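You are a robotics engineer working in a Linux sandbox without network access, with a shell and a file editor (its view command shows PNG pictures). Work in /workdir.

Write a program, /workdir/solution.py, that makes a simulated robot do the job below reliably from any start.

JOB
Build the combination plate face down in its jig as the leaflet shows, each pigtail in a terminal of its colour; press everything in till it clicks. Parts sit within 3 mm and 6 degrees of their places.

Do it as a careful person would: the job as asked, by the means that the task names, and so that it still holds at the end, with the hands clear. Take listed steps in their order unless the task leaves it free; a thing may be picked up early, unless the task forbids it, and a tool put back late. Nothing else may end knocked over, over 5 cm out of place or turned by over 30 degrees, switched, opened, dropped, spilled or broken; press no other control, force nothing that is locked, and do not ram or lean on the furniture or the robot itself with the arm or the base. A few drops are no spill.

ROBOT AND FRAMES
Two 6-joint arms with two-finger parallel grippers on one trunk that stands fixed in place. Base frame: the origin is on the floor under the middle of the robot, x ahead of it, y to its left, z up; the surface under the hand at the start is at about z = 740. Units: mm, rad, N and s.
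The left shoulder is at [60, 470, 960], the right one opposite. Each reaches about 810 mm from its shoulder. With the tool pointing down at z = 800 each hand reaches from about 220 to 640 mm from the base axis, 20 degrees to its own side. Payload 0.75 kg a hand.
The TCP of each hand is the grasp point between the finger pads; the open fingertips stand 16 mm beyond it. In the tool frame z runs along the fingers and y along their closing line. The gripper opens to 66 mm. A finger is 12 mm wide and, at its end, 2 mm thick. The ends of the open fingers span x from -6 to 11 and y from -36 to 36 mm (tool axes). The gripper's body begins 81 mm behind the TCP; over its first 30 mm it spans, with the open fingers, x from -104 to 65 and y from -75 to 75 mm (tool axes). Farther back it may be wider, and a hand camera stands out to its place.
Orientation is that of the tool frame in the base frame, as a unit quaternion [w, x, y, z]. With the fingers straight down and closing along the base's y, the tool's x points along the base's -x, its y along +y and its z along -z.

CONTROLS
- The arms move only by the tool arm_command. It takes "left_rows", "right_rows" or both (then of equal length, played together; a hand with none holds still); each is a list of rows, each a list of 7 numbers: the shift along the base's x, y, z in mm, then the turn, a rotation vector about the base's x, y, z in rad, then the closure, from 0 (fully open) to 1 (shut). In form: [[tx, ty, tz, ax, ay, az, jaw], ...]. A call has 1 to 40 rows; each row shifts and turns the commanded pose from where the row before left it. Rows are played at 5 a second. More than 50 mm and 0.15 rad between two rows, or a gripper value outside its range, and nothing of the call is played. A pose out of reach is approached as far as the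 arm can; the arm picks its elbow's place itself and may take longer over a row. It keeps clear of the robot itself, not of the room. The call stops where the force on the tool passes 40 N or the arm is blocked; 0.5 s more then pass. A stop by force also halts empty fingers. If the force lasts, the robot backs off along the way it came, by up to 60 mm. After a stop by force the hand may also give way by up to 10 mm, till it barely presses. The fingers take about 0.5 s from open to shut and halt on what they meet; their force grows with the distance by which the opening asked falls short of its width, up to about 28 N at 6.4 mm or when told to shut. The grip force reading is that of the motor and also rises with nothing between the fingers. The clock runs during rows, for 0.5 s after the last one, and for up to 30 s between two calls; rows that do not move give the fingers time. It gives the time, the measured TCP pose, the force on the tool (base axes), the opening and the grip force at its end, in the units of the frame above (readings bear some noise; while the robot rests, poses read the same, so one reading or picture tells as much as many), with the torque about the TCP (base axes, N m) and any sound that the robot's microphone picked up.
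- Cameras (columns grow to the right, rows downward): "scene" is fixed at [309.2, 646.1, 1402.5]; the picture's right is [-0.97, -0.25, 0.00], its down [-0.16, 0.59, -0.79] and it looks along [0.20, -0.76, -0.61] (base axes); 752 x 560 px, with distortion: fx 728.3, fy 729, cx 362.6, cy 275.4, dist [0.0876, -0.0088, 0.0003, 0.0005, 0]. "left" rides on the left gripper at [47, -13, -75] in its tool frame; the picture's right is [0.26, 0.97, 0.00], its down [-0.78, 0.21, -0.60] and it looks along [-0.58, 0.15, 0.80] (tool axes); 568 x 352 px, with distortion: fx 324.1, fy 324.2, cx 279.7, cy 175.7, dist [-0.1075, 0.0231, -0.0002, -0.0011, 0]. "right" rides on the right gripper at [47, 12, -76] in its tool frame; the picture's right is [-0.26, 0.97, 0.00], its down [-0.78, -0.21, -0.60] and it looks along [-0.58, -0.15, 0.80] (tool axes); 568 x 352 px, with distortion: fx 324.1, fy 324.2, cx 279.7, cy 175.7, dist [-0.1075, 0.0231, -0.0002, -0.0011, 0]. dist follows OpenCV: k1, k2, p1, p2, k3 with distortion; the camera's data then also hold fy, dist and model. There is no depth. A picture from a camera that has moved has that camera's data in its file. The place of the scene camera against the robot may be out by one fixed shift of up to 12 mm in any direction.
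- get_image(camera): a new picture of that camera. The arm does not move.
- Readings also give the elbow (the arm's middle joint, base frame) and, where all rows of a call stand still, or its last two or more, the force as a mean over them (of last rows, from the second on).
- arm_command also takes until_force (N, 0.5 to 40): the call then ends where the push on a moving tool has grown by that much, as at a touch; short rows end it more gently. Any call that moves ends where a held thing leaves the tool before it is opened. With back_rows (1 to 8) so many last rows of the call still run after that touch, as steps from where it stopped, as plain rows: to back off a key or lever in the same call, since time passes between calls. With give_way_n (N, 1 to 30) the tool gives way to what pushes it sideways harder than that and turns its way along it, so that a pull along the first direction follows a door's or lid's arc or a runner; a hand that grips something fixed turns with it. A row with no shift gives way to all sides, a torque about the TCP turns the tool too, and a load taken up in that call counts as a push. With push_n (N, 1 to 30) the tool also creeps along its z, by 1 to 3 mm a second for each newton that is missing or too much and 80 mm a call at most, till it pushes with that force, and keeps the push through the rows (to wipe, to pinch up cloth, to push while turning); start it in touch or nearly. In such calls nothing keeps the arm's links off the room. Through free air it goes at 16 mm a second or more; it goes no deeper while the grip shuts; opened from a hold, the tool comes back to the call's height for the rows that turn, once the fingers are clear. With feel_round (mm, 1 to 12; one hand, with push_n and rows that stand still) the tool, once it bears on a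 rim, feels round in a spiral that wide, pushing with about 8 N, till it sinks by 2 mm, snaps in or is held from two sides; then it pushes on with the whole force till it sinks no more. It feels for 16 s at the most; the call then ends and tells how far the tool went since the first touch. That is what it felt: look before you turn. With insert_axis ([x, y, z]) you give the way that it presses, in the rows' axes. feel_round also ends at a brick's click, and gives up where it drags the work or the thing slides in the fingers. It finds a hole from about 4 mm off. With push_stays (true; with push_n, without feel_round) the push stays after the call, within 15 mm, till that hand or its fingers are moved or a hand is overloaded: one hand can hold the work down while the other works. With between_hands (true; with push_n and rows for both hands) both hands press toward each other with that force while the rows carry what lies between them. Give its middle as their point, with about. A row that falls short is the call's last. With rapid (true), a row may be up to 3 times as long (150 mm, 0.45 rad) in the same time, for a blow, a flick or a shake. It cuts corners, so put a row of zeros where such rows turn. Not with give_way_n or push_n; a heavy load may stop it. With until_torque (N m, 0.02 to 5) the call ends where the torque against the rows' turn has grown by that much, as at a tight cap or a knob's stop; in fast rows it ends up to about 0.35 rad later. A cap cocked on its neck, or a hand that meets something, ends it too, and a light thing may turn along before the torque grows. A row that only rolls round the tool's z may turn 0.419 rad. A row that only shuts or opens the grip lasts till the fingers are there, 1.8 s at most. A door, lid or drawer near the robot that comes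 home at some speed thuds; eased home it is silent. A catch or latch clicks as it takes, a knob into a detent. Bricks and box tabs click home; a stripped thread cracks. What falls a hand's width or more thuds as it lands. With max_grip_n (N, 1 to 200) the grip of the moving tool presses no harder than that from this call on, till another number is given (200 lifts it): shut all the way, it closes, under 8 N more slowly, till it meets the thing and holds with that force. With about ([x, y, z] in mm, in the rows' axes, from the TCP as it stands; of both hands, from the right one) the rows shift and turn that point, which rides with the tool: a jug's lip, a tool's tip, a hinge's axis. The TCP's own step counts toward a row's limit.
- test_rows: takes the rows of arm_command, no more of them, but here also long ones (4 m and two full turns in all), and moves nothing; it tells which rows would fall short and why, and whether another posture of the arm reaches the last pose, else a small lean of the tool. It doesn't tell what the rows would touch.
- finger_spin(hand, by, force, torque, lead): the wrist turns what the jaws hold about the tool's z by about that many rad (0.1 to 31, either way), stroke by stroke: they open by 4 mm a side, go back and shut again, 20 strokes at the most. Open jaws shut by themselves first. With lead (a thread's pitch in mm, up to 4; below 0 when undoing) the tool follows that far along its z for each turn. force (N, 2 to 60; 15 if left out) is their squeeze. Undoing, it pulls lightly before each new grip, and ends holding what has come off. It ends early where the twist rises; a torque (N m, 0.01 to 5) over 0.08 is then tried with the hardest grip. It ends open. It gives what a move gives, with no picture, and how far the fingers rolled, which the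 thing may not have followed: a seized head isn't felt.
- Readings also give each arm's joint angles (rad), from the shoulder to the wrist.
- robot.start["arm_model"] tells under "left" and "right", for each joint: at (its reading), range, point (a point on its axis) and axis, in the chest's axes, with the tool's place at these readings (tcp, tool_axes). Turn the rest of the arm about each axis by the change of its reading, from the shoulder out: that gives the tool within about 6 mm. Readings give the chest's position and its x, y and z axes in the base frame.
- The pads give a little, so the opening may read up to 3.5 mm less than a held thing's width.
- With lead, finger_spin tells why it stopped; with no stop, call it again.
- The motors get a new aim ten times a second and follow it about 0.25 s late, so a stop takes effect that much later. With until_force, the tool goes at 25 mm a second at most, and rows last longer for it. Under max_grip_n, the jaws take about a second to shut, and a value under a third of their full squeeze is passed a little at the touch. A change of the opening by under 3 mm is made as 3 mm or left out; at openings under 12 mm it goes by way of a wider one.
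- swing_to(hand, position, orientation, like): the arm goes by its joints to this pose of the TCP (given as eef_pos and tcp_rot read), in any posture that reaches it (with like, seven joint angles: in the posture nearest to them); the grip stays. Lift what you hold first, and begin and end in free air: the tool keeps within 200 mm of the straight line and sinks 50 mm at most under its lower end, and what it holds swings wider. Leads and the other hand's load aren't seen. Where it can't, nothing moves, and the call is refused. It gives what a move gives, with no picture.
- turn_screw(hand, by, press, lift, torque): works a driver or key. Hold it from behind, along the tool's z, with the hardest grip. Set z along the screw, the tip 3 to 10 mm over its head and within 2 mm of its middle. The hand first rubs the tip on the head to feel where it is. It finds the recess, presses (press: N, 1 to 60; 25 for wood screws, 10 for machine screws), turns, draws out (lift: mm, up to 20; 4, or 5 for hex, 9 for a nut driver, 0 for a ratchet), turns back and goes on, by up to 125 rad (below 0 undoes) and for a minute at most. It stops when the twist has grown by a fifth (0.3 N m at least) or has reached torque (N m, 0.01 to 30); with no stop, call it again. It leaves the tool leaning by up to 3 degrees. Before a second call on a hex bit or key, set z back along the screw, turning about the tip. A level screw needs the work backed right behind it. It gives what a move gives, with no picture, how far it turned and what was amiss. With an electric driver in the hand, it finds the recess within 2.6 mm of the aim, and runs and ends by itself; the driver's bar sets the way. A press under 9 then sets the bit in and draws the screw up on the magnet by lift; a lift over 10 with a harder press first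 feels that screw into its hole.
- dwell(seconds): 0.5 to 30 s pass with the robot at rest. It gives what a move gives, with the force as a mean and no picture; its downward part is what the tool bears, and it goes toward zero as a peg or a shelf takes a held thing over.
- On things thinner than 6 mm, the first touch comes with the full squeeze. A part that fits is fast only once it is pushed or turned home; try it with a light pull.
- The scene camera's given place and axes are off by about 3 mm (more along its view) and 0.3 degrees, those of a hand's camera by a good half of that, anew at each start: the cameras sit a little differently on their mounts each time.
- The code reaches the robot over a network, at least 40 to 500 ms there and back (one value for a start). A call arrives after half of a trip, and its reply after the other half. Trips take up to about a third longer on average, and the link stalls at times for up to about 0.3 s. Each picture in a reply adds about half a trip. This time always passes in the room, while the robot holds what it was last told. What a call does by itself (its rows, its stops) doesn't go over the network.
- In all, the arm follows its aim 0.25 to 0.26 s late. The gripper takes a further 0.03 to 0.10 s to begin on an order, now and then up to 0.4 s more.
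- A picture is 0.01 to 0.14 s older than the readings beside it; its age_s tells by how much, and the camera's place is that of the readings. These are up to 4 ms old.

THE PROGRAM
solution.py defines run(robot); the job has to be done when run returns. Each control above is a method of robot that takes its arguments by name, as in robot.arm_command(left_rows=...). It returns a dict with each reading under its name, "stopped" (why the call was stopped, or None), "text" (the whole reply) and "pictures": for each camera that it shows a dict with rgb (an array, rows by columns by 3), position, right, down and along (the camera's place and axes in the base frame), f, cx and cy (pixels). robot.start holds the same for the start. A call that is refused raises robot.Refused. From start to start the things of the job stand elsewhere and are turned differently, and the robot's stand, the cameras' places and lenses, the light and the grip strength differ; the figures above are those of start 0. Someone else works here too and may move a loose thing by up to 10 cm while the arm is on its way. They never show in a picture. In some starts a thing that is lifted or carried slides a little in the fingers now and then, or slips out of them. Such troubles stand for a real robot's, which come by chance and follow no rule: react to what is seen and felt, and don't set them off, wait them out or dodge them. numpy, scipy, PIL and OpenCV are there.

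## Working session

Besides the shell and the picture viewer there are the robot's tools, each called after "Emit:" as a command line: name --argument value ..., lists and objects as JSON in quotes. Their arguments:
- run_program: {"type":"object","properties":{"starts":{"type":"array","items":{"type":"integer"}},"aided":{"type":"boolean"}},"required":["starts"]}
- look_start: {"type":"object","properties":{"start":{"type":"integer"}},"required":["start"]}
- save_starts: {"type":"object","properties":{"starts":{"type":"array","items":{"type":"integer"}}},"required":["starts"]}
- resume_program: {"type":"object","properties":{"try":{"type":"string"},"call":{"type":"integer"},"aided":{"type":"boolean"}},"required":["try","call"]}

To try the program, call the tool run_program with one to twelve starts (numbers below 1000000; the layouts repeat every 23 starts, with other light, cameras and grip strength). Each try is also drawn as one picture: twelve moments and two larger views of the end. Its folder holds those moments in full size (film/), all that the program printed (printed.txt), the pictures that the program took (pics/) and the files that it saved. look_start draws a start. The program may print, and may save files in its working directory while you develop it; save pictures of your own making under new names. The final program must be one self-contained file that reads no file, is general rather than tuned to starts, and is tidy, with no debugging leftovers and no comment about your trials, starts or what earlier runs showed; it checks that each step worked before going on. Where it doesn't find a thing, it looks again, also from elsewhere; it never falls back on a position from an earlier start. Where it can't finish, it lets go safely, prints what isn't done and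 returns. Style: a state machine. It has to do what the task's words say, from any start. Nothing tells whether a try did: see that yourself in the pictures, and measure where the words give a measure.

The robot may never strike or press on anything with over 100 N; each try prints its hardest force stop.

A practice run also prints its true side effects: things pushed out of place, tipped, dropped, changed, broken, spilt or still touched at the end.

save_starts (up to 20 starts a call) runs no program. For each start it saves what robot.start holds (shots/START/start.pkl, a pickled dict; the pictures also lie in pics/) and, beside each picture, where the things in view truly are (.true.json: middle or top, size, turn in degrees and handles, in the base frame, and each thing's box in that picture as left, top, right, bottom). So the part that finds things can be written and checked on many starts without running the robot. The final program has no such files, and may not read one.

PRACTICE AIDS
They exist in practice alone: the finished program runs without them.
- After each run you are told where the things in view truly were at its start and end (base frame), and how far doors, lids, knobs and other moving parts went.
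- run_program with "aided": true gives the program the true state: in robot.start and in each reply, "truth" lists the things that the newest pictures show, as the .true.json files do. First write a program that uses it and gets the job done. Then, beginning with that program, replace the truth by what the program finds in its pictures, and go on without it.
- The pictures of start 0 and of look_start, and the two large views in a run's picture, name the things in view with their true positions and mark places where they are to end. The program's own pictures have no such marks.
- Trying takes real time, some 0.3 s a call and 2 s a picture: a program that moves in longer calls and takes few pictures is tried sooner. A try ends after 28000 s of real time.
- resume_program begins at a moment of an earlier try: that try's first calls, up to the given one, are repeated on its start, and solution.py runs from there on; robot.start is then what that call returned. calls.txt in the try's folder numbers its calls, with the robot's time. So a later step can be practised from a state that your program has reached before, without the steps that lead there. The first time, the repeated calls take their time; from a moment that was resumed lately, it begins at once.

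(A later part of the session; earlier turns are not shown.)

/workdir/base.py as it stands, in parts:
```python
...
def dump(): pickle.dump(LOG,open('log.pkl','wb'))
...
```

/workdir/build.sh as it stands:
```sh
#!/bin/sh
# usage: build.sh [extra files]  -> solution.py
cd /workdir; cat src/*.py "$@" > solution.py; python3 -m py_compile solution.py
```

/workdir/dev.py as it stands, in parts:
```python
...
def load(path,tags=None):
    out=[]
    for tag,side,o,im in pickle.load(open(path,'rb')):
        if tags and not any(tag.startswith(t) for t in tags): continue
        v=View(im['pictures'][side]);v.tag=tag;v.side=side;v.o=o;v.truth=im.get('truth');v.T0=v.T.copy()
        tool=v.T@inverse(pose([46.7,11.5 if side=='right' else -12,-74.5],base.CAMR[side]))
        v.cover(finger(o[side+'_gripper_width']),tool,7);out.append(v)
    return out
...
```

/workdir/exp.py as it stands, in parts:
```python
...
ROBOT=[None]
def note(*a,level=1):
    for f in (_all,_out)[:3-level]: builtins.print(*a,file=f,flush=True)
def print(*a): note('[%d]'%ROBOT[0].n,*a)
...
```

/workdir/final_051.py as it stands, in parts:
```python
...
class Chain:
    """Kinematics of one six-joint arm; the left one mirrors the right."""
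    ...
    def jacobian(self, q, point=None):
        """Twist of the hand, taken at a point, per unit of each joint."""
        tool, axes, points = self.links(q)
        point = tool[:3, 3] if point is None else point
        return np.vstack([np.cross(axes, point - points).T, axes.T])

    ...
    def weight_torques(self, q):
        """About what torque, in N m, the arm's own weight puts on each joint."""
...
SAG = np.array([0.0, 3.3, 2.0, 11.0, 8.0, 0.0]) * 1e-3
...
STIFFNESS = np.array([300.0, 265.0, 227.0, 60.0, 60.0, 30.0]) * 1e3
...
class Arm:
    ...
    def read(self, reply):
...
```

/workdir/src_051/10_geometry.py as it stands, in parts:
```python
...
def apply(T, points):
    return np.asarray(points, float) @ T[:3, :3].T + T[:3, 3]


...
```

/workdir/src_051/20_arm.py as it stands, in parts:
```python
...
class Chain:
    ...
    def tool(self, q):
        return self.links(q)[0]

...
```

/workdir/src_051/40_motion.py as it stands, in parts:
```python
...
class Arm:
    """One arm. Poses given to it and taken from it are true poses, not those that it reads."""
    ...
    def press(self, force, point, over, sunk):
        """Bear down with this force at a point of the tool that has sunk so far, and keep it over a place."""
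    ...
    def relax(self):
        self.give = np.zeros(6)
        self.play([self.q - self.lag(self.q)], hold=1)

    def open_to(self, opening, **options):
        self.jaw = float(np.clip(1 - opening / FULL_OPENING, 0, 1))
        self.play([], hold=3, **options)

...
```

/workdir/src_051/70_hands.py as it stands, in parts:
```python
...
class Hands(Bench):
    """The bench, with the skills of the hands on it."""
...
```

```bash
cd /workdir; sed -n '596,690p' runs/051_start109/calls.txt | awk '{printf "%s:%s:%s ", $1, $2, substr($4,1,1)}'; echo; ls runs/051_start109/pics | grep png | tail -32 | tr '\n' ' '; echo; awk '/Step: click frame/{p=1} p{print; n++} n>44{exit}' runs/052_start109/all.txt | grep -v -E "lower|free|anchor" | cut -c1-130
```

```text
596:1204.9:a 597:1206.6:a 598:1208.6:a 599:1211.7:a 600:1212.8:s 601:1213.1:g 602:1219.0:a 603:1220.0:s 604:1220.4:g 605:1226.0:a 606:1227.2:s 607:1227.5:g 608:1232.8:a 609:1233.8:s 610:1234.2:g 611:1238.5:a 612:1239.5:s 613:1239.9:g 614:1241.8:a 615:1242.9:a 616:1244.3:a 617:1245.7:a 618:1247.2:a 619:1248.7:a 620:1250.2:a 621:1251.7:a 622:1253.3:a 623:1255.0:a 624:1256.7:a 625:1258.4:a 626:1260.1:a 627:1261.8:a 628:1263.5:a 629:1264.9:a 630:1266.3:a 631:1268.0:a 632:1269.7:a 633:1271.4:a 634:1273.1:a 635:1274.7:a 636:1276.5:a 637:1278.2:a 638:1280.2:a 639:1281.5:a 640:1282.8:a 641:1284.4:a 642:1286.3:a 643:1288.1:a 644:1291.4:a 645:1292.5:s 646:1294.2:a 647:1294.6:g 648:1300.5:a 649:1301.5:s 650:1301.9:g 651:1305.7:a 652:1306.7:s 653:1307.1:g 654:1313.8:a 655:1315.0:s 656:1315.4:g 657:1317.6:a 658:1319.5:a 659:1320.6:s 660:1320.9:g 661:1327.7:a 662:1328.8:s 663:1329.2:g 664:1333.0:a 665:1334.1:s 666:1334.5:g 667:1341.2:a 668:1342.3:s 669:1342.6:g 670:1344.7:a 671:1345.8:s 672:1346.1:g 673:1353.5:a 674:1354.6:s 675:1355.0:g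 676:1359.4:a 677:1360.4:s 678:1360.8:g 679:1363.1:a 680:1366.4:a 681:1367.6:s 682:1367.9:g 683:1373.8:a 684:1375.0:s 685:1375.4:g 686:1379.1:a 687:1380.1:s 688:1380.5:g 689:1387.7:a 690:1388.9:s 
621_right.png 624_right.png 627_right.png 630_right.png 656_right.png 659_right.png 662_right.png 665_right.png 668_right.png 703_right.png 706_right.png 709_right.png 712_right.png 716_right.png 719_right.png 723_right.png 726_right.png 729_right.png 732_right.png 735_right.png 739_right.png 742_right.png 745_right.png 748_right.png 752_right.png 755_right.png 759_right.png 762_right.png 766_right.png 769_right.png 772_right.png 775_right.png 
[565] Step: click frame
  locate frame 0.50 n1420 [488.8 -33.4 769.6] moved [0.9 0.0 -0.4 | -0.2 -0.0 0.1]
  move right cost 0.5 width 53 own 0.0 lean [20, 20] True [489. -33. 762.]
  hover 0.46 n410 [-1.3 0.4 0.3 | -0.6 -0.5 -0.4]
  take left 0.0 [0.1 0.2 0.0 | -0.2 -0.1 -0.4]
    width 52.0 of 53
    press 6 [-0.2 0.2 -0.1 | -0.1 0.1 -0.4] 11.6 []
    press 10 [-0.2 0.1 -0.2 | -0.1 0.1 -0.4] 13.4 []
    press 14 [-0.5 -0.1 -0.3 | -0.1 0.0 -0.4] 17.0 []
      (589 arm_command:  / snap)
    press 18 [-0.8 -0.1 -1.3 | 0.0 -0.1 -0.4] 17.9 ['snap']
  pressed 22 Fz 18 [ 0.1 -0.1 -0.2 -0.3 -1.3] ['snap']
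[593] Step: fit module
  locate socket 0.64 n671 [487.8  -9.3 786.3] moved [-0.1 -0.5 -1.0 | 0.0 -0.0 0.2]
  rings socket 0.15, next switch 0.37
  locate plate 0.76 n532 [487.4 -33.2 763.4] moved [-0.7 -0.7 1.6 | 0.2 -0.1 0.1]
  sits plate [-1.2 -0.3 1.6 | 0.2 -0.1 -0.1]
  sits socket [-0.2 -0.2 9.8 | 0.0 0.0 -0.1]
  move right cost 0.7 width 40 own 0.0 lean [20, 20] True [488.  -9. 760.]
  hover 0.86 n348 [-0.9 0.8 -0.7 | 0.2 0.3 -0.1]
  take left -0.7 [0.9 -0.3 -0.7 | -0.4 0.1 -0.4]
    width 39.6 of 40
    press 6 [-0.1 0.6 7.6 | -0.2 0.5 -0.4] 5.7 []
      truth 623 arm_command white socket module [489.0, -7.0, 782.0] 0
    press 10 [-0.4 0.1 5.5 | -0.3 0.4 -0.4] 6.4 []
    press 14 [-0.3 0.2 4.3 | -0.2 0.3 -0.3] 11.5 []
    press 18 [-0.3 0.1 3.9 | -0.2 0.3 -0.3] 14.9 []
      truth 626 arm_command white socket module [489.0, -7.0, 779.0] 2
    press 22 [-0.3 -0.4 2.6 | -0.2 0.1 0.1] 21.0 []
    press 26 [-0.3 -0.5 2.5 | -0.2 0.0 0.2] 22.2 []
    press 30 [-0.4 -0.4 0.8 | -0.2 -0.2 0.3] 24.3 []
      (629 arm_command:  / snap)
      truth 629 arm_command white socket module [489.0, -7.0, 776.0] 2
    press 34 [0.2 -1.0 -2.8 | -0.3 -0.5 0.1] 25.2 ['snap']
  pressed 38 Fz 25 [ 8.6  7.6  5.5  4.3  3.9  2.6  2.5  0.8 -2.8] ['snap']
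```

```bash
cd /workdir && cat > solution.py <<'EOF'
def run(robot):
    s=robot.start
    print({k:s.get(k) for k in ('time','stopped','heard','right_wrist_force','right_eef_pos','right_gripper_width')})
    print([l[:200] for l in s['text'].split('\n') if not l.startswith(('left','right','chest','time'))][:6])
    print([(x['name'],x['centre'],x.get('tilt')) for x in s.get('truth',[]) if 'socket' in x['name'] or 'frame' in x['name']])
EOF
```

```text
(no output)
```

Emit:
resume_program --try "051_start109" --call 629 --aided true

```text
start 109: the program ran to its end; ended at 1265 s after 0 calls; force stops 1, the hardest at 40 N; side effects: combi socket is still touched; picture: runs/053_start109/film.png
truly, at the start (base frame, mm): white face plate middle [401.0, 130.0, 754.0], turned -162.0 degrees; black module frame middle [550.0, 228.0, 758.0], turned -103.0 degrees; white socket module middle [365.0, -18.0, 751.0], turned 97.0 degrees; cream switch module middle [584.0, -332.0, 751.0], turned -6.0 degrees; grey bell push module middle [352.0, -316.0, 751.0], turned 107.0 degrees; blue pigtail middle [548.0, -168.0, 788.0], turned -90.0 degrees; green pigtail middle [549.0, -200.0, 788.0], turned -90.0 degrees; red pigtail middle [511.0, -167.0, 788.0], turned -90.0 degrees; black pigtail middle [548.0, -232.0, 788.0], turned -90.0 degrees; brown pigtail middle [511.0, -199.0, 788.0], turned -90.0 degrees; yellow pigtail middle [547.0, -264.0, 788.0], turned -90.0 degrees; white pigtail middle [512.0, -232.0, 788.0], turned -90.0 degrees; third blue terminal lever middle [443.0, -364.0, 776.0], turned to 60.0 degrees (shut 0.0, open 60.0); third orange terminal lever middle [460.0, -356.0, 776.0], turned to 60.0 degrees (shut 0.0, open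 60.0); second blue terminal lever middle [451.0, -382.0, 776.0], turned to 60.0 degrees (shut 0.0, open 60.0); second orange terminal lever middle [469.0, -374.0, 776.0], turned to 60.0 degrees (shut 0.0, open 60.0)
truly, at the end (base frame, mm): white face plate middle [489.0, -31.0, 762.0], turned 90.0 degrees; black module frame middle [489.0, -31.0, 768.0], turned -90.0 degrees; white socket module middle [489.0, -7.0, 779.0], turned -90.0 degrees; cream switch module middle [584.0, -332.0, 751.0], turned -6.0 degrees; grey bell push module middle [305.0, -97.0, 757.0], turned -29.0 degrees; blue pigtail middle [548.0, -168.0, 788.0], turned -90.0 degrees; green pigtail middle [549.0, -200.0, 788.0], turned -90.0 degrees; red pigtail middle [511.0, -167.0, 788.0], turned -90.0 degrees; black pigtail middle [548.0, -232.0, 788.0], turned -90.0 degrees; brown pigtail middle [511.0, -199.0, 788.0], turned -90.0 degrees; yellow pigtail middle [547.0, -264.0, 788.0], turned -90.0 degrees; white pigtail middle [512.0, -232.0, 788.0], turned -90.0 degrees; combination plate leaflet middle [730.0, 72.0, 873.0], turned -90.0 degrees; third orange terminal lever middle [460.0, -356.0, 776.0], turned to 60.0 degrees (shut 0.0, open 60.0); third blue terminal lever middle [443.0, -364.0, 776.0], turned to 60.0 degrees (shut 0.0, open 60.0); second orange terminal lever middle [469.0, -374.0, 776.0], turned to 60.0 degrees (shut 0.0, open 60.0)
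truly, parts that move: third blue terminal lever turns from 0 (shut) to 60 (open) degrees: 60 at the start, 60 to 60 on the way, 60 at the end; third orange terminal lever turns from 0 (shut) to 60 (open) degrees: 60 at the start, 60 to 60 on the way, 60 at the end; second blue terminal lever turns from 0 (shut) to 60 (open) degrees: 60 at the start, 60 to 60 on the way, 60 at the end; second orange terminal lever turns from 0 (shut) to 60 (open) degrees: 60 at the start, 60 to 60 on the way, 60 at the end; first blue terminal lever turns from 0 (shut) to 60 (open) degrees: 60 at the start, 60 to 60 on the way, 60 at the end
{'time': 1264.9, 'stopped': 'stopped in row 3 (right hand): the force on the tool passed its limit at 40 N (the readings are from after the stop); the commanded pose is now the measured one', 'heard': None, 'right_wrist_force': [1.9, 1.3, 2.6], 'right_eef_pos': [489.7, -6.9, 806.6], 'right_gripper_width': 39.4}
['stops so far: 1, the hardest at 40 N', 'stopped in row 3 (right hand): the force on the tool passed its limit at 40 N (the readings are from after the stop); the commanded pose is now the measured one']
[('black module frame', [489.0, -31.0, 768.0], 0), ('white socket module', [489.0, -7.0, 779.0], 2)]
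```

Emit:
resume_program --try "051_start109" --call 638 --aided true

```text
start 109: the program ran to its end; ended at 1280 s after 0 calls; force stops 2, the hardest at 40 N; side effects: combi socket is still touched; picture: runs/054_start109/film.png
truly, at the start (base frame, mm): white face plate middle [401.0, 130.0, 754.0], turned -162.0 degrees; black module frame middle [550.0, 228.0, 758.0], turned -103.0 degrees; white socket module middle [365.0, -18.0, 751.0], turned 97.0 degrees; cream switch module middle [584.0, -332.0, 751.0], turned -6.0 degrees; grey bell push module middle [352.0, -316.0, 751.0], turned 107.0 degrees; blue pigtail middle [548.0, -168.0, 788.0], turned -90.0 degrees; green pigtail middle [549.0, -200.0, 788.0], turned -90.0 degrees; red pigtail middle [511.0, -167.0, 788.0], turned -90.0 degrees; black pigtail middle [548.0, -232.0, 788.0], turned -90.0 degrees; brown pigtail middle [511.0, -199.0, 788.0], turned -90.0 degrees; yellow pigtail middle [547.0, -264.0, 788.0], turned -90.0 degrees; white pigtail middle [512.0, -232.0, 788.0], turned -90.0 degrees; third blue terminal lever middle [443.0, -364.0, 776.0], turned to 60.0 degrees (shut 0.0, open 60.0); third orange terminal lever middle [460.0, -356.0, 776.0], turned to 60.0 degrees (shut 0.0, open 60.0); second blue terminal lever middle [451.0, -382.0, 776.0], turned to 60.0 degrees (shut 0.0, open 60.0); second orange terminal lever middle [469.0, -374.0, 776.0], turned to 60.0 degrees (shut 0.0, open 60.0)
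truly, at the end (base frame, mm): white face plate middle [489.0, -31.0, 764.0], turned 90.0 degrees; black module frame middle [489.0, -31.0, 770.0], turned -90.0 degrees; white socket module middle [489.0, -7.0, 779.0], turned -90.0 degrees; cream switch module middle [584.0, -332.0, 751.0], turned -6.0 degrees; grey bell push module middle [305.0, -97.0, 757.0], turned -29.0 degrees; blue pigtail middle [548.0, -168.0, 788.0], turned -90.0 degrees; green pigtail middle [549.0, -200.0, 788.0], turned -90.0 degrees; red pigtail middle [511.0, -167.0, 788.0], turned -90.0 degrees; black pigtail middle [548.0, -232.0, 788.0], turned -90.0 degrees; brown pigtail middle [511.0, -199.0, 788.0], turned -90.0 degrees; yellow pigtail middle [547.0, -264.0, 788.0], turned -90.0 degrees; white pigtail middle [512.0, -232.0, 788.0], turned -90.0 degrees; combination plate leaflet middle [730.0, 72.0, 873.0], turned -90.0 degrees; third orange terminal lever middle [460.0, -356.0, 776.0], turned to 60.0 degrees (shut 0.0, open 60.0); third blue terminal lever middle [443.0, -364.0, 776.0], turned to 60.0 degrees (shut 0.0, open 60.0); second orange terminal lever middle [469.0, -374.0, 776.0], turned to 60.0 degrees (shut 0.0, open 60.0)
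truly, parts that move: third blue terminal lever turns from 0 (shut) to 60 (open) degrees: 60 at the start, 60 to 60 on the way, 60 at the end; third orange terminal lever turns from 0 (shut) to 60 (open) degrees: 60 at the start, 60 to 60 on the way, 60 at the end; second blue terminal lever turns from 0 (shut) to 60 (open) degrees: 60 at the start, 60 to 60 on the way, 60 at the end; second orange terminal lever turns from 0 (shut) to 60 (open) degrees: 60 at the start, 60 to 60 on the way, 60 at the end
{'time': 1280.2, 'stopped': 'stopped in row 4 (right hand): the force on the tool passed its limit at 40 N (the readings are from after the stop); the commanded pose is now the measured one', 'heard': None, 'right_wrist_force': [-10.8, -9.3, 0.1], 'right_eef_pos': [489.0, -7.1, 805.7], 'right_gripper_width': 39.6}
['stops so far: 2, the hardest at 40 N', 'stopped in row 4 (right hand): the force on the tool passed its limit at 40 N (the readings are from after the stop); the commanded pose is now the measured one']
[('black module frame', [489.0, -31.0, 770.0], 0), ('white socket module', [489.0, -7.0, 778.0], 2)]
```

```bash
cd /workdir && for d in runs/04[79]_start* runs/050_start* runs/052_start*; do echo -n "${d##*start}:"; awk '/Step: click frame/{p=1} /Step: read pig/{p=0} p&&/pressed/{printf " %s/%s%s", $2,$4,($0~/snap/)?"":"!"}' $d/out.txt; echo -n " | "; done; echo; grep -h "passed its limit" runs/0[45]*/out.txt | cut -c1-30,100-170 | head -20
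```

```text
13: 22/18 22/24 18/16 18/22 | 14: 18/15 26/19 22/20 18/17 | 15: 22/20 34/1! 30/20 22/17 22/22 | 16: 22/21 34/5! 42/30! 34/30 26/21 26/19 | 17: 22/21 30/21 30/25 22/17 | 18: 22/18 26/17 18/16 18/13 | 19: 26/22 22/16 22/19 22/20 | 4: 26/26 38/-2! 34/24 26/25 22/18 | 6: 34/20 34/23 22/15 42/-0! 34/-1! 26/24 | 8: 26/20 42/28 26/21 22/23 | 23: 22/20 30/20 26/29 22/18 | 24: 26/23 22/16 26/20 22/17 | 25: 22/23 26/21 22/16 22/21 | 26: 26/29 30/22 22/19 | 28: 22/14 22/20 30/23 22/15 | 30: 26/26 26/16 22/19 22/20 | 32: 26/22 22/18 22/22 22/18 | 33: 18/11 26/19 22/24 18/14 | 34: 22/20 22/14 26/22 22/20 | 35: 26/23 30/24 26/21 18/16 | 36: 22/22 18/10 22/23 22/14 | 37: 22/21 22/16 22/19 22/19 | 38: 22/13 26/16 14/12 18/16 | 39: 26/26 26/19 26/27 26/23 | 40: 26/23 22/15 22/17 22/17 | 41: 18/21 22/21 18/16 26/26 | 42: 22/22 26/20 26/20 22/19 | 43: 22/19 22/16 22/19 30/22 | 44: 22/21 30/23 26/23 26/18 | 45: 22/21 26/23 18/15 30/23 | 109: 22/18 38/25 22/18 34/24 | 
      (780 arm_command: stoppene) [-11.0, -7.3, 0.8] [0.614, 1.093, 0.0, 0.768, 0.651, 0.946, -1.283]
      (1458 arm_command: stoppone) [7.9, 6.0, -0.4] [0.62, 1.018, 0.0, 0.7, -0.169, 1.346, 0.188]
      (615 arm_command: stoppene) [0.1, -1.7, 5.0] [0.733, 0.988, 0.0, 0.887, 0.353, 0.983, -0.941]
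      (603 arm_command: stoppene) [-8.2, -5.9, -1.5] [0.695, 0.941, 0.0, 0.942, 0.227, 1.108, -0.922]
      (1015 arm_command: stoppone) [-11.8, -8.3, -0.5] [0.62, 1.141, 0.0, 0.564, 0.305, 1.265, 2.236]
      (1022 arm_command: stoppone) [-12.2, -9.1, -1.0] [0.618, 1.131, 0.0, 0.595, 0.311, 1.241, 2.22]
      (742 arm_command: stoppene) [0.4, -0.4, 0.9] [0.997, 0.59, 0.0, 1.717, 0.0, 0.862, -1.587]
```

```bash
cd /workdir; python3 - <<'EOF'
import cv2,numpy as np
d='/workdir/runs/051_start109/pics/'
ims=[cv2.imread(d+f'{n}_right.png') for n in (668,703,706,709)]
cv2.imwrite('/workdir/a.png',np.vstack([np.hstack(ims[:2]),np.hstack(ims[2:])]))
EOF
```

```text
(no output)
```

View /workdir/a.png

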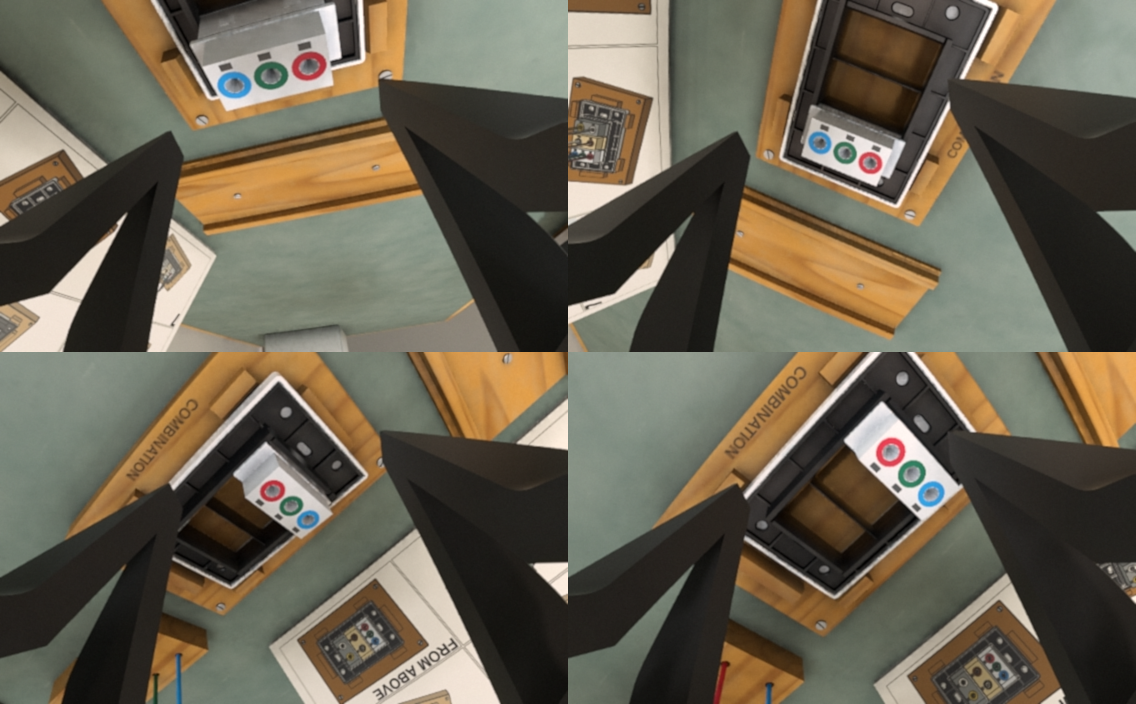

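```bash
cd /workdir && cat > r1.py <<'EOF'
RESUME=['052_start109/ck593']
DATA=[]
_play=Arm.play
def play(self,commands,hold=0,**o):
    ok=_play(self,commands,hold,**o)
    DATA.append((ROBOT[0].n,self.side,ok,self.command.copy(),self.q.copy(),self.wrench.copy(),self.direction.copy()));pickle.dump(DATA,open('data.pkl','wb'))
    if self.load or not ok: note('   P',ROBOT[0].n,ok,self.tool()[:3,3].round(1),self.wrench[:3].round(),'|%.0f|'%np.linalg.norm(self.wrench[:3]),self.heard)
    return ok
Arm.play=play
def patch(job,state):
    snapped=Hands.snapped
    def let_go(self,arm):
        part,held=arm.load;point=apply(held,[0,0,20])
        for f in (14,22,26,30,34,38,42,46):
            if not arm.press(f,point,part.seat[:3,3],0): break
        note('stopped at',f);arm.play([],hold=3);arm.relax();arm.relax();arm.open_to(54)
        raise SystemExit
    Hands.let_go=let_go
    return state
_run=run
def run(robot):
    try: _run(robot)
    except SystemExit: pass
EOF
./build.sh exp.py r1.py
```

```text
(no output)
```

Emit:
resume_program --try "052_start109" --call 593 --aided true

```text
start 109: the program ran to its end; ended at 1274 s after 43 calls; force stops 1, the hardest at 40 N; side effects: none; picture: runs/055_start109/film.png
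truly, at the start (base frame, mm): white face plate middle [401.0, 130.0, 754.0], turned -162.0 degrees; black module frame middle [550.0, 228.0, 758.0], turned -103.0 degrees; white socket module middle [365.0, -18.0, 751.0], turned 97.0 degrees; cream switch module middle [584.0, -332.0, 751.0], turned -6.0 degrees; grey bell push module middle [352.0, -316.0, 751.0], turned 107.0 degrees; blue pigtail middle [548.0, -168.0, 788.0], turned -90.0 degrees; green pigtail middle [549.0, -200.0, 788.0], turned -90.0 degrees; red pigtail middle [511.0, -167.0, 788.0], turned -90.0 degrees; black pigtail middle [548.0, -232.0, 788.0], turned -90.0 degrees; brown pigtail middle [511.0, -199.0, 788.0], turned -90.0 degrees; yellow pigtail middle [547.0, -264.0, 788.0], turned -90.0 degrees; white pigtail middle [512.0, -232.0, 788.0], turned -90.0 degrees; third blue terminal lever middle [443.0, -364.0, 776.0], turned to 60.0 degrees (shut 0.0, open 60.0); third orange terminal lever middle [460.0, -356.0, 776.0], turned to 60.0 degrees (shut 0.0, open 60.0); second blue terminal lever middle [451.0, -382.0, 776.0], turned to 60.0 degrees (shut 0.0, open 60.0); second orange terminal lever middle [469.0, -374.0, 776.0], turned to 60.0 degrees (shut 0.0, open 60.0)
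truly, at the end (base frame, mm): white face plate middle [491.0, -30.0, 762.0], turned 90.0 degrees; black module frame middle [491.0, -30.0, 768.0], turned -90.0 degrees; white socket module middle [490.0, -6.0, 775.0], turned -91.0 degrees; cream switch module middle [584.0, -332.0, 751.0], turned -6.0 degrees; grey bell push module middle [301.0, -95.0, 757.0], turned -29.0 degrees; blue pigtail middle [548.0, -168.0, 788.0], turned -90.0 degrees; green pigtail middle [549.0, -200.0, 788.0], turned -90.0 degrees; red pigtail middle [511.0, -167.0, 788.0], turned -90.0 degrees; black pigtail middle [548.0, -232.0, 788.0], turned -90.0 degrees; brown pigtail middle [511.0, -199.0, 788.0], turned -90.0 degrees; yellow pigtail middle [547.0, -264.0, 788.0], turned -90.0 degrees; white pigtail middle [512.0, -232.0, 788.0], turned -90.0 degrees; combination plate leaflet middle [730.0, 72.0, 873.0], turned -90.0 degrees; third orange terminal lever middle [460.0, -356.0, 776.0], turned to 60.0 degrees (shut 0.0, open 60.0); third blue terminal lever middle [443.0, -364.0, 776.0], turned to 60.0 degrees (shut 0.0, open 60.0); second orange terminal lever middle [469.0, -374.0, 776.0], turned to 60.0 degrees (shut 0.0, open 60.0)
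truly, parts that move: third blue terminal lever turns from 0 (shut) to 60 (open) degrees: 60 at the start, 60 to 60 on the way, 60 at the end; third orange terminal lever turns from 0 (shut) to 60 (open) degrees: 60 at the start, 60 to 60 on the way, 60 at the end; second blue terminal lever turns from 0 (shut) to 60 (open) degrees: 60 at the start, 60 to 60 on the way, 60 at the end; second orange terminal lever turns from 0 (shut) to 60 (open) degrees: 60 at the start, 60 to 60 on the way, 60 at the end; first blue terminal lever turns from 0 (shut) to 60 (open) degrees: 60 at the start, 60 to 60 on the way, 60 at the end
```

```bash
cd /workdir && grep -E " P |stopped|Error|TRUTH" runs/055*/out.txt | cut -c1-120; cat > a.py <<'EOF'
import pickle,glob,numpy as np
exec(open('final_051.py').read())
np.set_printoptions(precision=2,suppress=True,linewidth=200)
D=pickle.load(open(glob.glob('runs/055*/data.pkl')[0],'rb'))
k=[i for i,d in enumerate(D) if not d[2]][0]
X=[];Y=[];W=[]
for n,side,ok,c,q,w,di in D:
    ch=Chain(side);X.append(ch.jacobian(q).T@w);W.append(ch.weight_torques(q));Y.append(q-c)
X,Y,W=map(np.array,(X,Y,W))
E=(Y-SAG*W-X/STIFFNESS)*1e3
print('mean',E[:k].mean(0),'std',E[:k].std(0),'raw std',Y[:k].std(0)*1e3)
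for i in range(k-2,len(D)): print(D[i][0],E[i],(Chain(D[i][1]).jacobian(D[i][4])@E[i]/1e3)[:3])
EOF
python3 a.py
```

```text
   P 621 True [487.9 -10.1 807.4] [-3. -0.  6.] |7| []
   P 622 True [487.6 -10.1 805.1] [-6. -5. 10.] |13| []
   P 623 True [487.7 -10.  804.3] [ 7.  9. 16.] |19| []
   P 624 True [487.8 -10.1 802.6] [12. 11. 21.] |27| []
   P 625 True [487.5 -10.1 801.2] [ 5.  7. 19.] |21| []
   P 626 True [487.8 -10.2 799.2] [ 8.  9. 24.] |27| ['snap']
   P 627 True [487.6 -10.6 799.5] [-10.  -8.   2.] |13| ['snap']
   P 628 True [487.9 -10.3 799.1] [ 3.  4. 18.] |19| ['snap']
   P 629 True [487.7 -10.3 799. ] [ 8.  8. 21.] |24| ['snap']
   P 630 True [487.7 -10.2 798.9] [-1.  1. 22.] |22| ['snap']
   P 631 True [487.7 -10.2 798.9] [ 9.  9. 26.] |28| ['snap']
      (632 arm_command: stopped in row 4 (right hand): the force on the tool passed its limit  / None) [-9.7, -8.3, -0.1
   P 632 False [487.9 -11.  798.9] [-10.  -8.  -0.] |13| ['snap']
stopped at 34
   P 633 True [487.9 -10.9 798.9] [-10.  -8.  -0.] |13| ['snap']
   P 634 True [488.8 -10.4 798.9] [-8. -8. -1.] |12| ['snap']
   P 635 True [488.8 -10.3 799. ] [-4. -2. -1.] |4| ['snap']
   P 636 True [490.9  -9.5 799.3] [ 0.  2. -1.] |2| ['snap']
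mean [ -0.13 -19.29   5.31  -1.72  -2.61   0.16] std [ 2.84 13.89 16.12  3.55 29.65  3.29] raw std [ 2.73 31.72  9.44  9.85  8.77  3.84]
630 [ -0.25 -38.9   13.32  -3.04  -4.55  -2.94] [ 3.15  1.78 19.97]
631 [  3.37 -32.78  26.66  -3.66  33.91  -2.48] [-8.01 -3.87  9.86]
632 [ -2.85 -38.01 -21.35   3.24 -38.68  -0.45] [15.87 11.14 33.05]
633 [ -3.05 -39.06 -22.7    2.63 -41.7   -3.14] [16.9  11.65 34.27]
634 [  1.27 -29.59 -13.52   7.39 -35.99  -2.86] [10.6  10.88 25.26]
635 [ -0.41 -25.2   -8.24   3.03 -13.14  -2.32] [ 6.57  5.74 19.44]
636 [ -0.98 -22.84  -2.21   2.31  -5.48  -4.24] [ 4.21  3.26 15.57]
```

```bash
cd /workdir && cat > solution.py <<'EOF'
def run(robot):
    s=robot.start
    print({k:s.get(k) for k in ('time','stopped','heard','right_wrist_force','right_eef_pos','right_gripper_width')})
    print([(x['name'],x['centre'],x.get('tilt')) for x in s.get('truth',[]) if 'socket' in x['name'] or 'frame' in x['name']])
EOF
```

```text
(no output)
```

Emit:
resume_program --try "051_start109" --call 640 --aided true

```text
start 109: the program ran to its end; ended at 1283 s after 0 calls; force stops 1, the hardest at 40 N; side effects: combi socket is still touched; picture: runs/056_start109/film.png
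truly, at the start (base frame, mm): white face plate middle [401.0, 130.0, 754.0], turned -162.0 degrees; black module frame middle [550.0, 228.0, 758.0], turned -103.0 degrees; white socket module middle [365.0, -18.0, 751.0], turned 97.0 degrees; cream switch module middle [584.0, -332.0, 751.0], turned -6.0 degrees; grey bell push module middle [352.0, -316.0, 751.0], turned 107.0 degrees; blue pigtail middle [548.0, -168.0, 788.0], turned -90.0 degrees; green pigtail middle [549.0, -200.0, 788.0], turned -90.0 degrees; red pigtail middle [511.0, -167.0, 788.0], turned -90.0 degrees; black pigtail middle [548.0, -232.0, 788.0], turned -90.0 degrees; brown pigtail middle [511.0, -199.0, 788.0], turned -90.0 degrees; yellow pigtail middle [547.0, -264.0, 788.0], turned -90.0 degrees; white pigtail middle [512.0, -232.0, 788.0], turned -90.0 degrees; third blue terminal lever middle [443.0, -364.0, 776.0], turned to 60.0 degrees (shut 0.0, open 60.0); third orange terminal lever middle [460.0, -356.0, 776.0], turned to 60.0 degrees (shut 0.0, open 60.0); second blue terminal lever middle [451.0, -382.0, 776.0], turned to 60.0 degrees (shut 0.0, open 60.0); second orange terminal lever middle [469.0, -374.0, 776.0], turned to 60.0 degrees (shut 0.0, open 60.0)
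truly, at the end (base frame, mm): white face plate middle [493.0, -26.0, 772.0], turned 90.0 degrees; black module frame middle [493.0, -26.0, 778.0], turned -90.0 degrees; white socket module middle [493.0, -3.0, 787.0], turned -90.0 degrees; cream switch module middle [584.0, -332.0, 751.0], turned -6.0 degrees; grey bell push module middle [305.0, -97.0, 757.0], turned -29.0 degrees; blue pigtail middle [548.0, -168.0, 788.0], turned -90.0 degrees; green pigtail middle [549.0, -200.0, 788.0], turned -90.0 degrees; red pigtail middle [511.0, -167.0, 788.0], turned -90.0 degrees; black pigtail middle [548.0, -232.0, 788.0], turned -90.0 degrees; brown pigtail middle [511.0, -199.0, 788.0], turned -90.0 degrees; yellow pigtail middle [547.0, -264.0, 788.0], turned -90.0 degrees; white pigtail middle [512.0, -232.0, 788.0], turned -90.0 degrees; combination plate leaflet middle [730.0, 72.0, 873.0], turned -90.0 degrees; third orange terminal lever middle [460.0, -356.0, 776.0], turned to 60.0 degrees (shut 0.0, open 60.0); third blue terminal lever middle [443.0, -364.0, 776.0], turned to 60.0 degrees (shut 0.0, open 60.0); second orange terminal lever middle [469.0, -374.0, 776.0], turned to 60.0 degrees (shut 0.0, open 60.0)
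truly, parts that move: third blue terminal lever turns from 0 (shut) to 60 (open) degrees: 60 at the start, 60 to 60 on the way, 60 at the end; third orange terminal lever turns from 0 (shut) to 60 (open) degrees: 60 at the start, 60 to 60 on the way, 60 at the end; second blue terminal lever turns from 0 (shut) to 60 (open) degrees: 60 at the start, 60 to 60 on the way, 60 at the end; second orange terminal lever turns from 0 (shut) to 60 (open) degrees: 60 at the start, 60 to 60 on the way, 60 at the end
{'time': 1282.8, 'stopped': None, 'heard': None, 'right_wrist_force': [-10.5, -8.4, 0.3], 'right_eef_pos': [492.3, -3.4, 814.1], 'right_gripper_width': 39.4}
[('black module frame', [493.0, -26.0, 778.0], 2), ('white socket module', [493.0, -3.0, 787.0], 3)]
```

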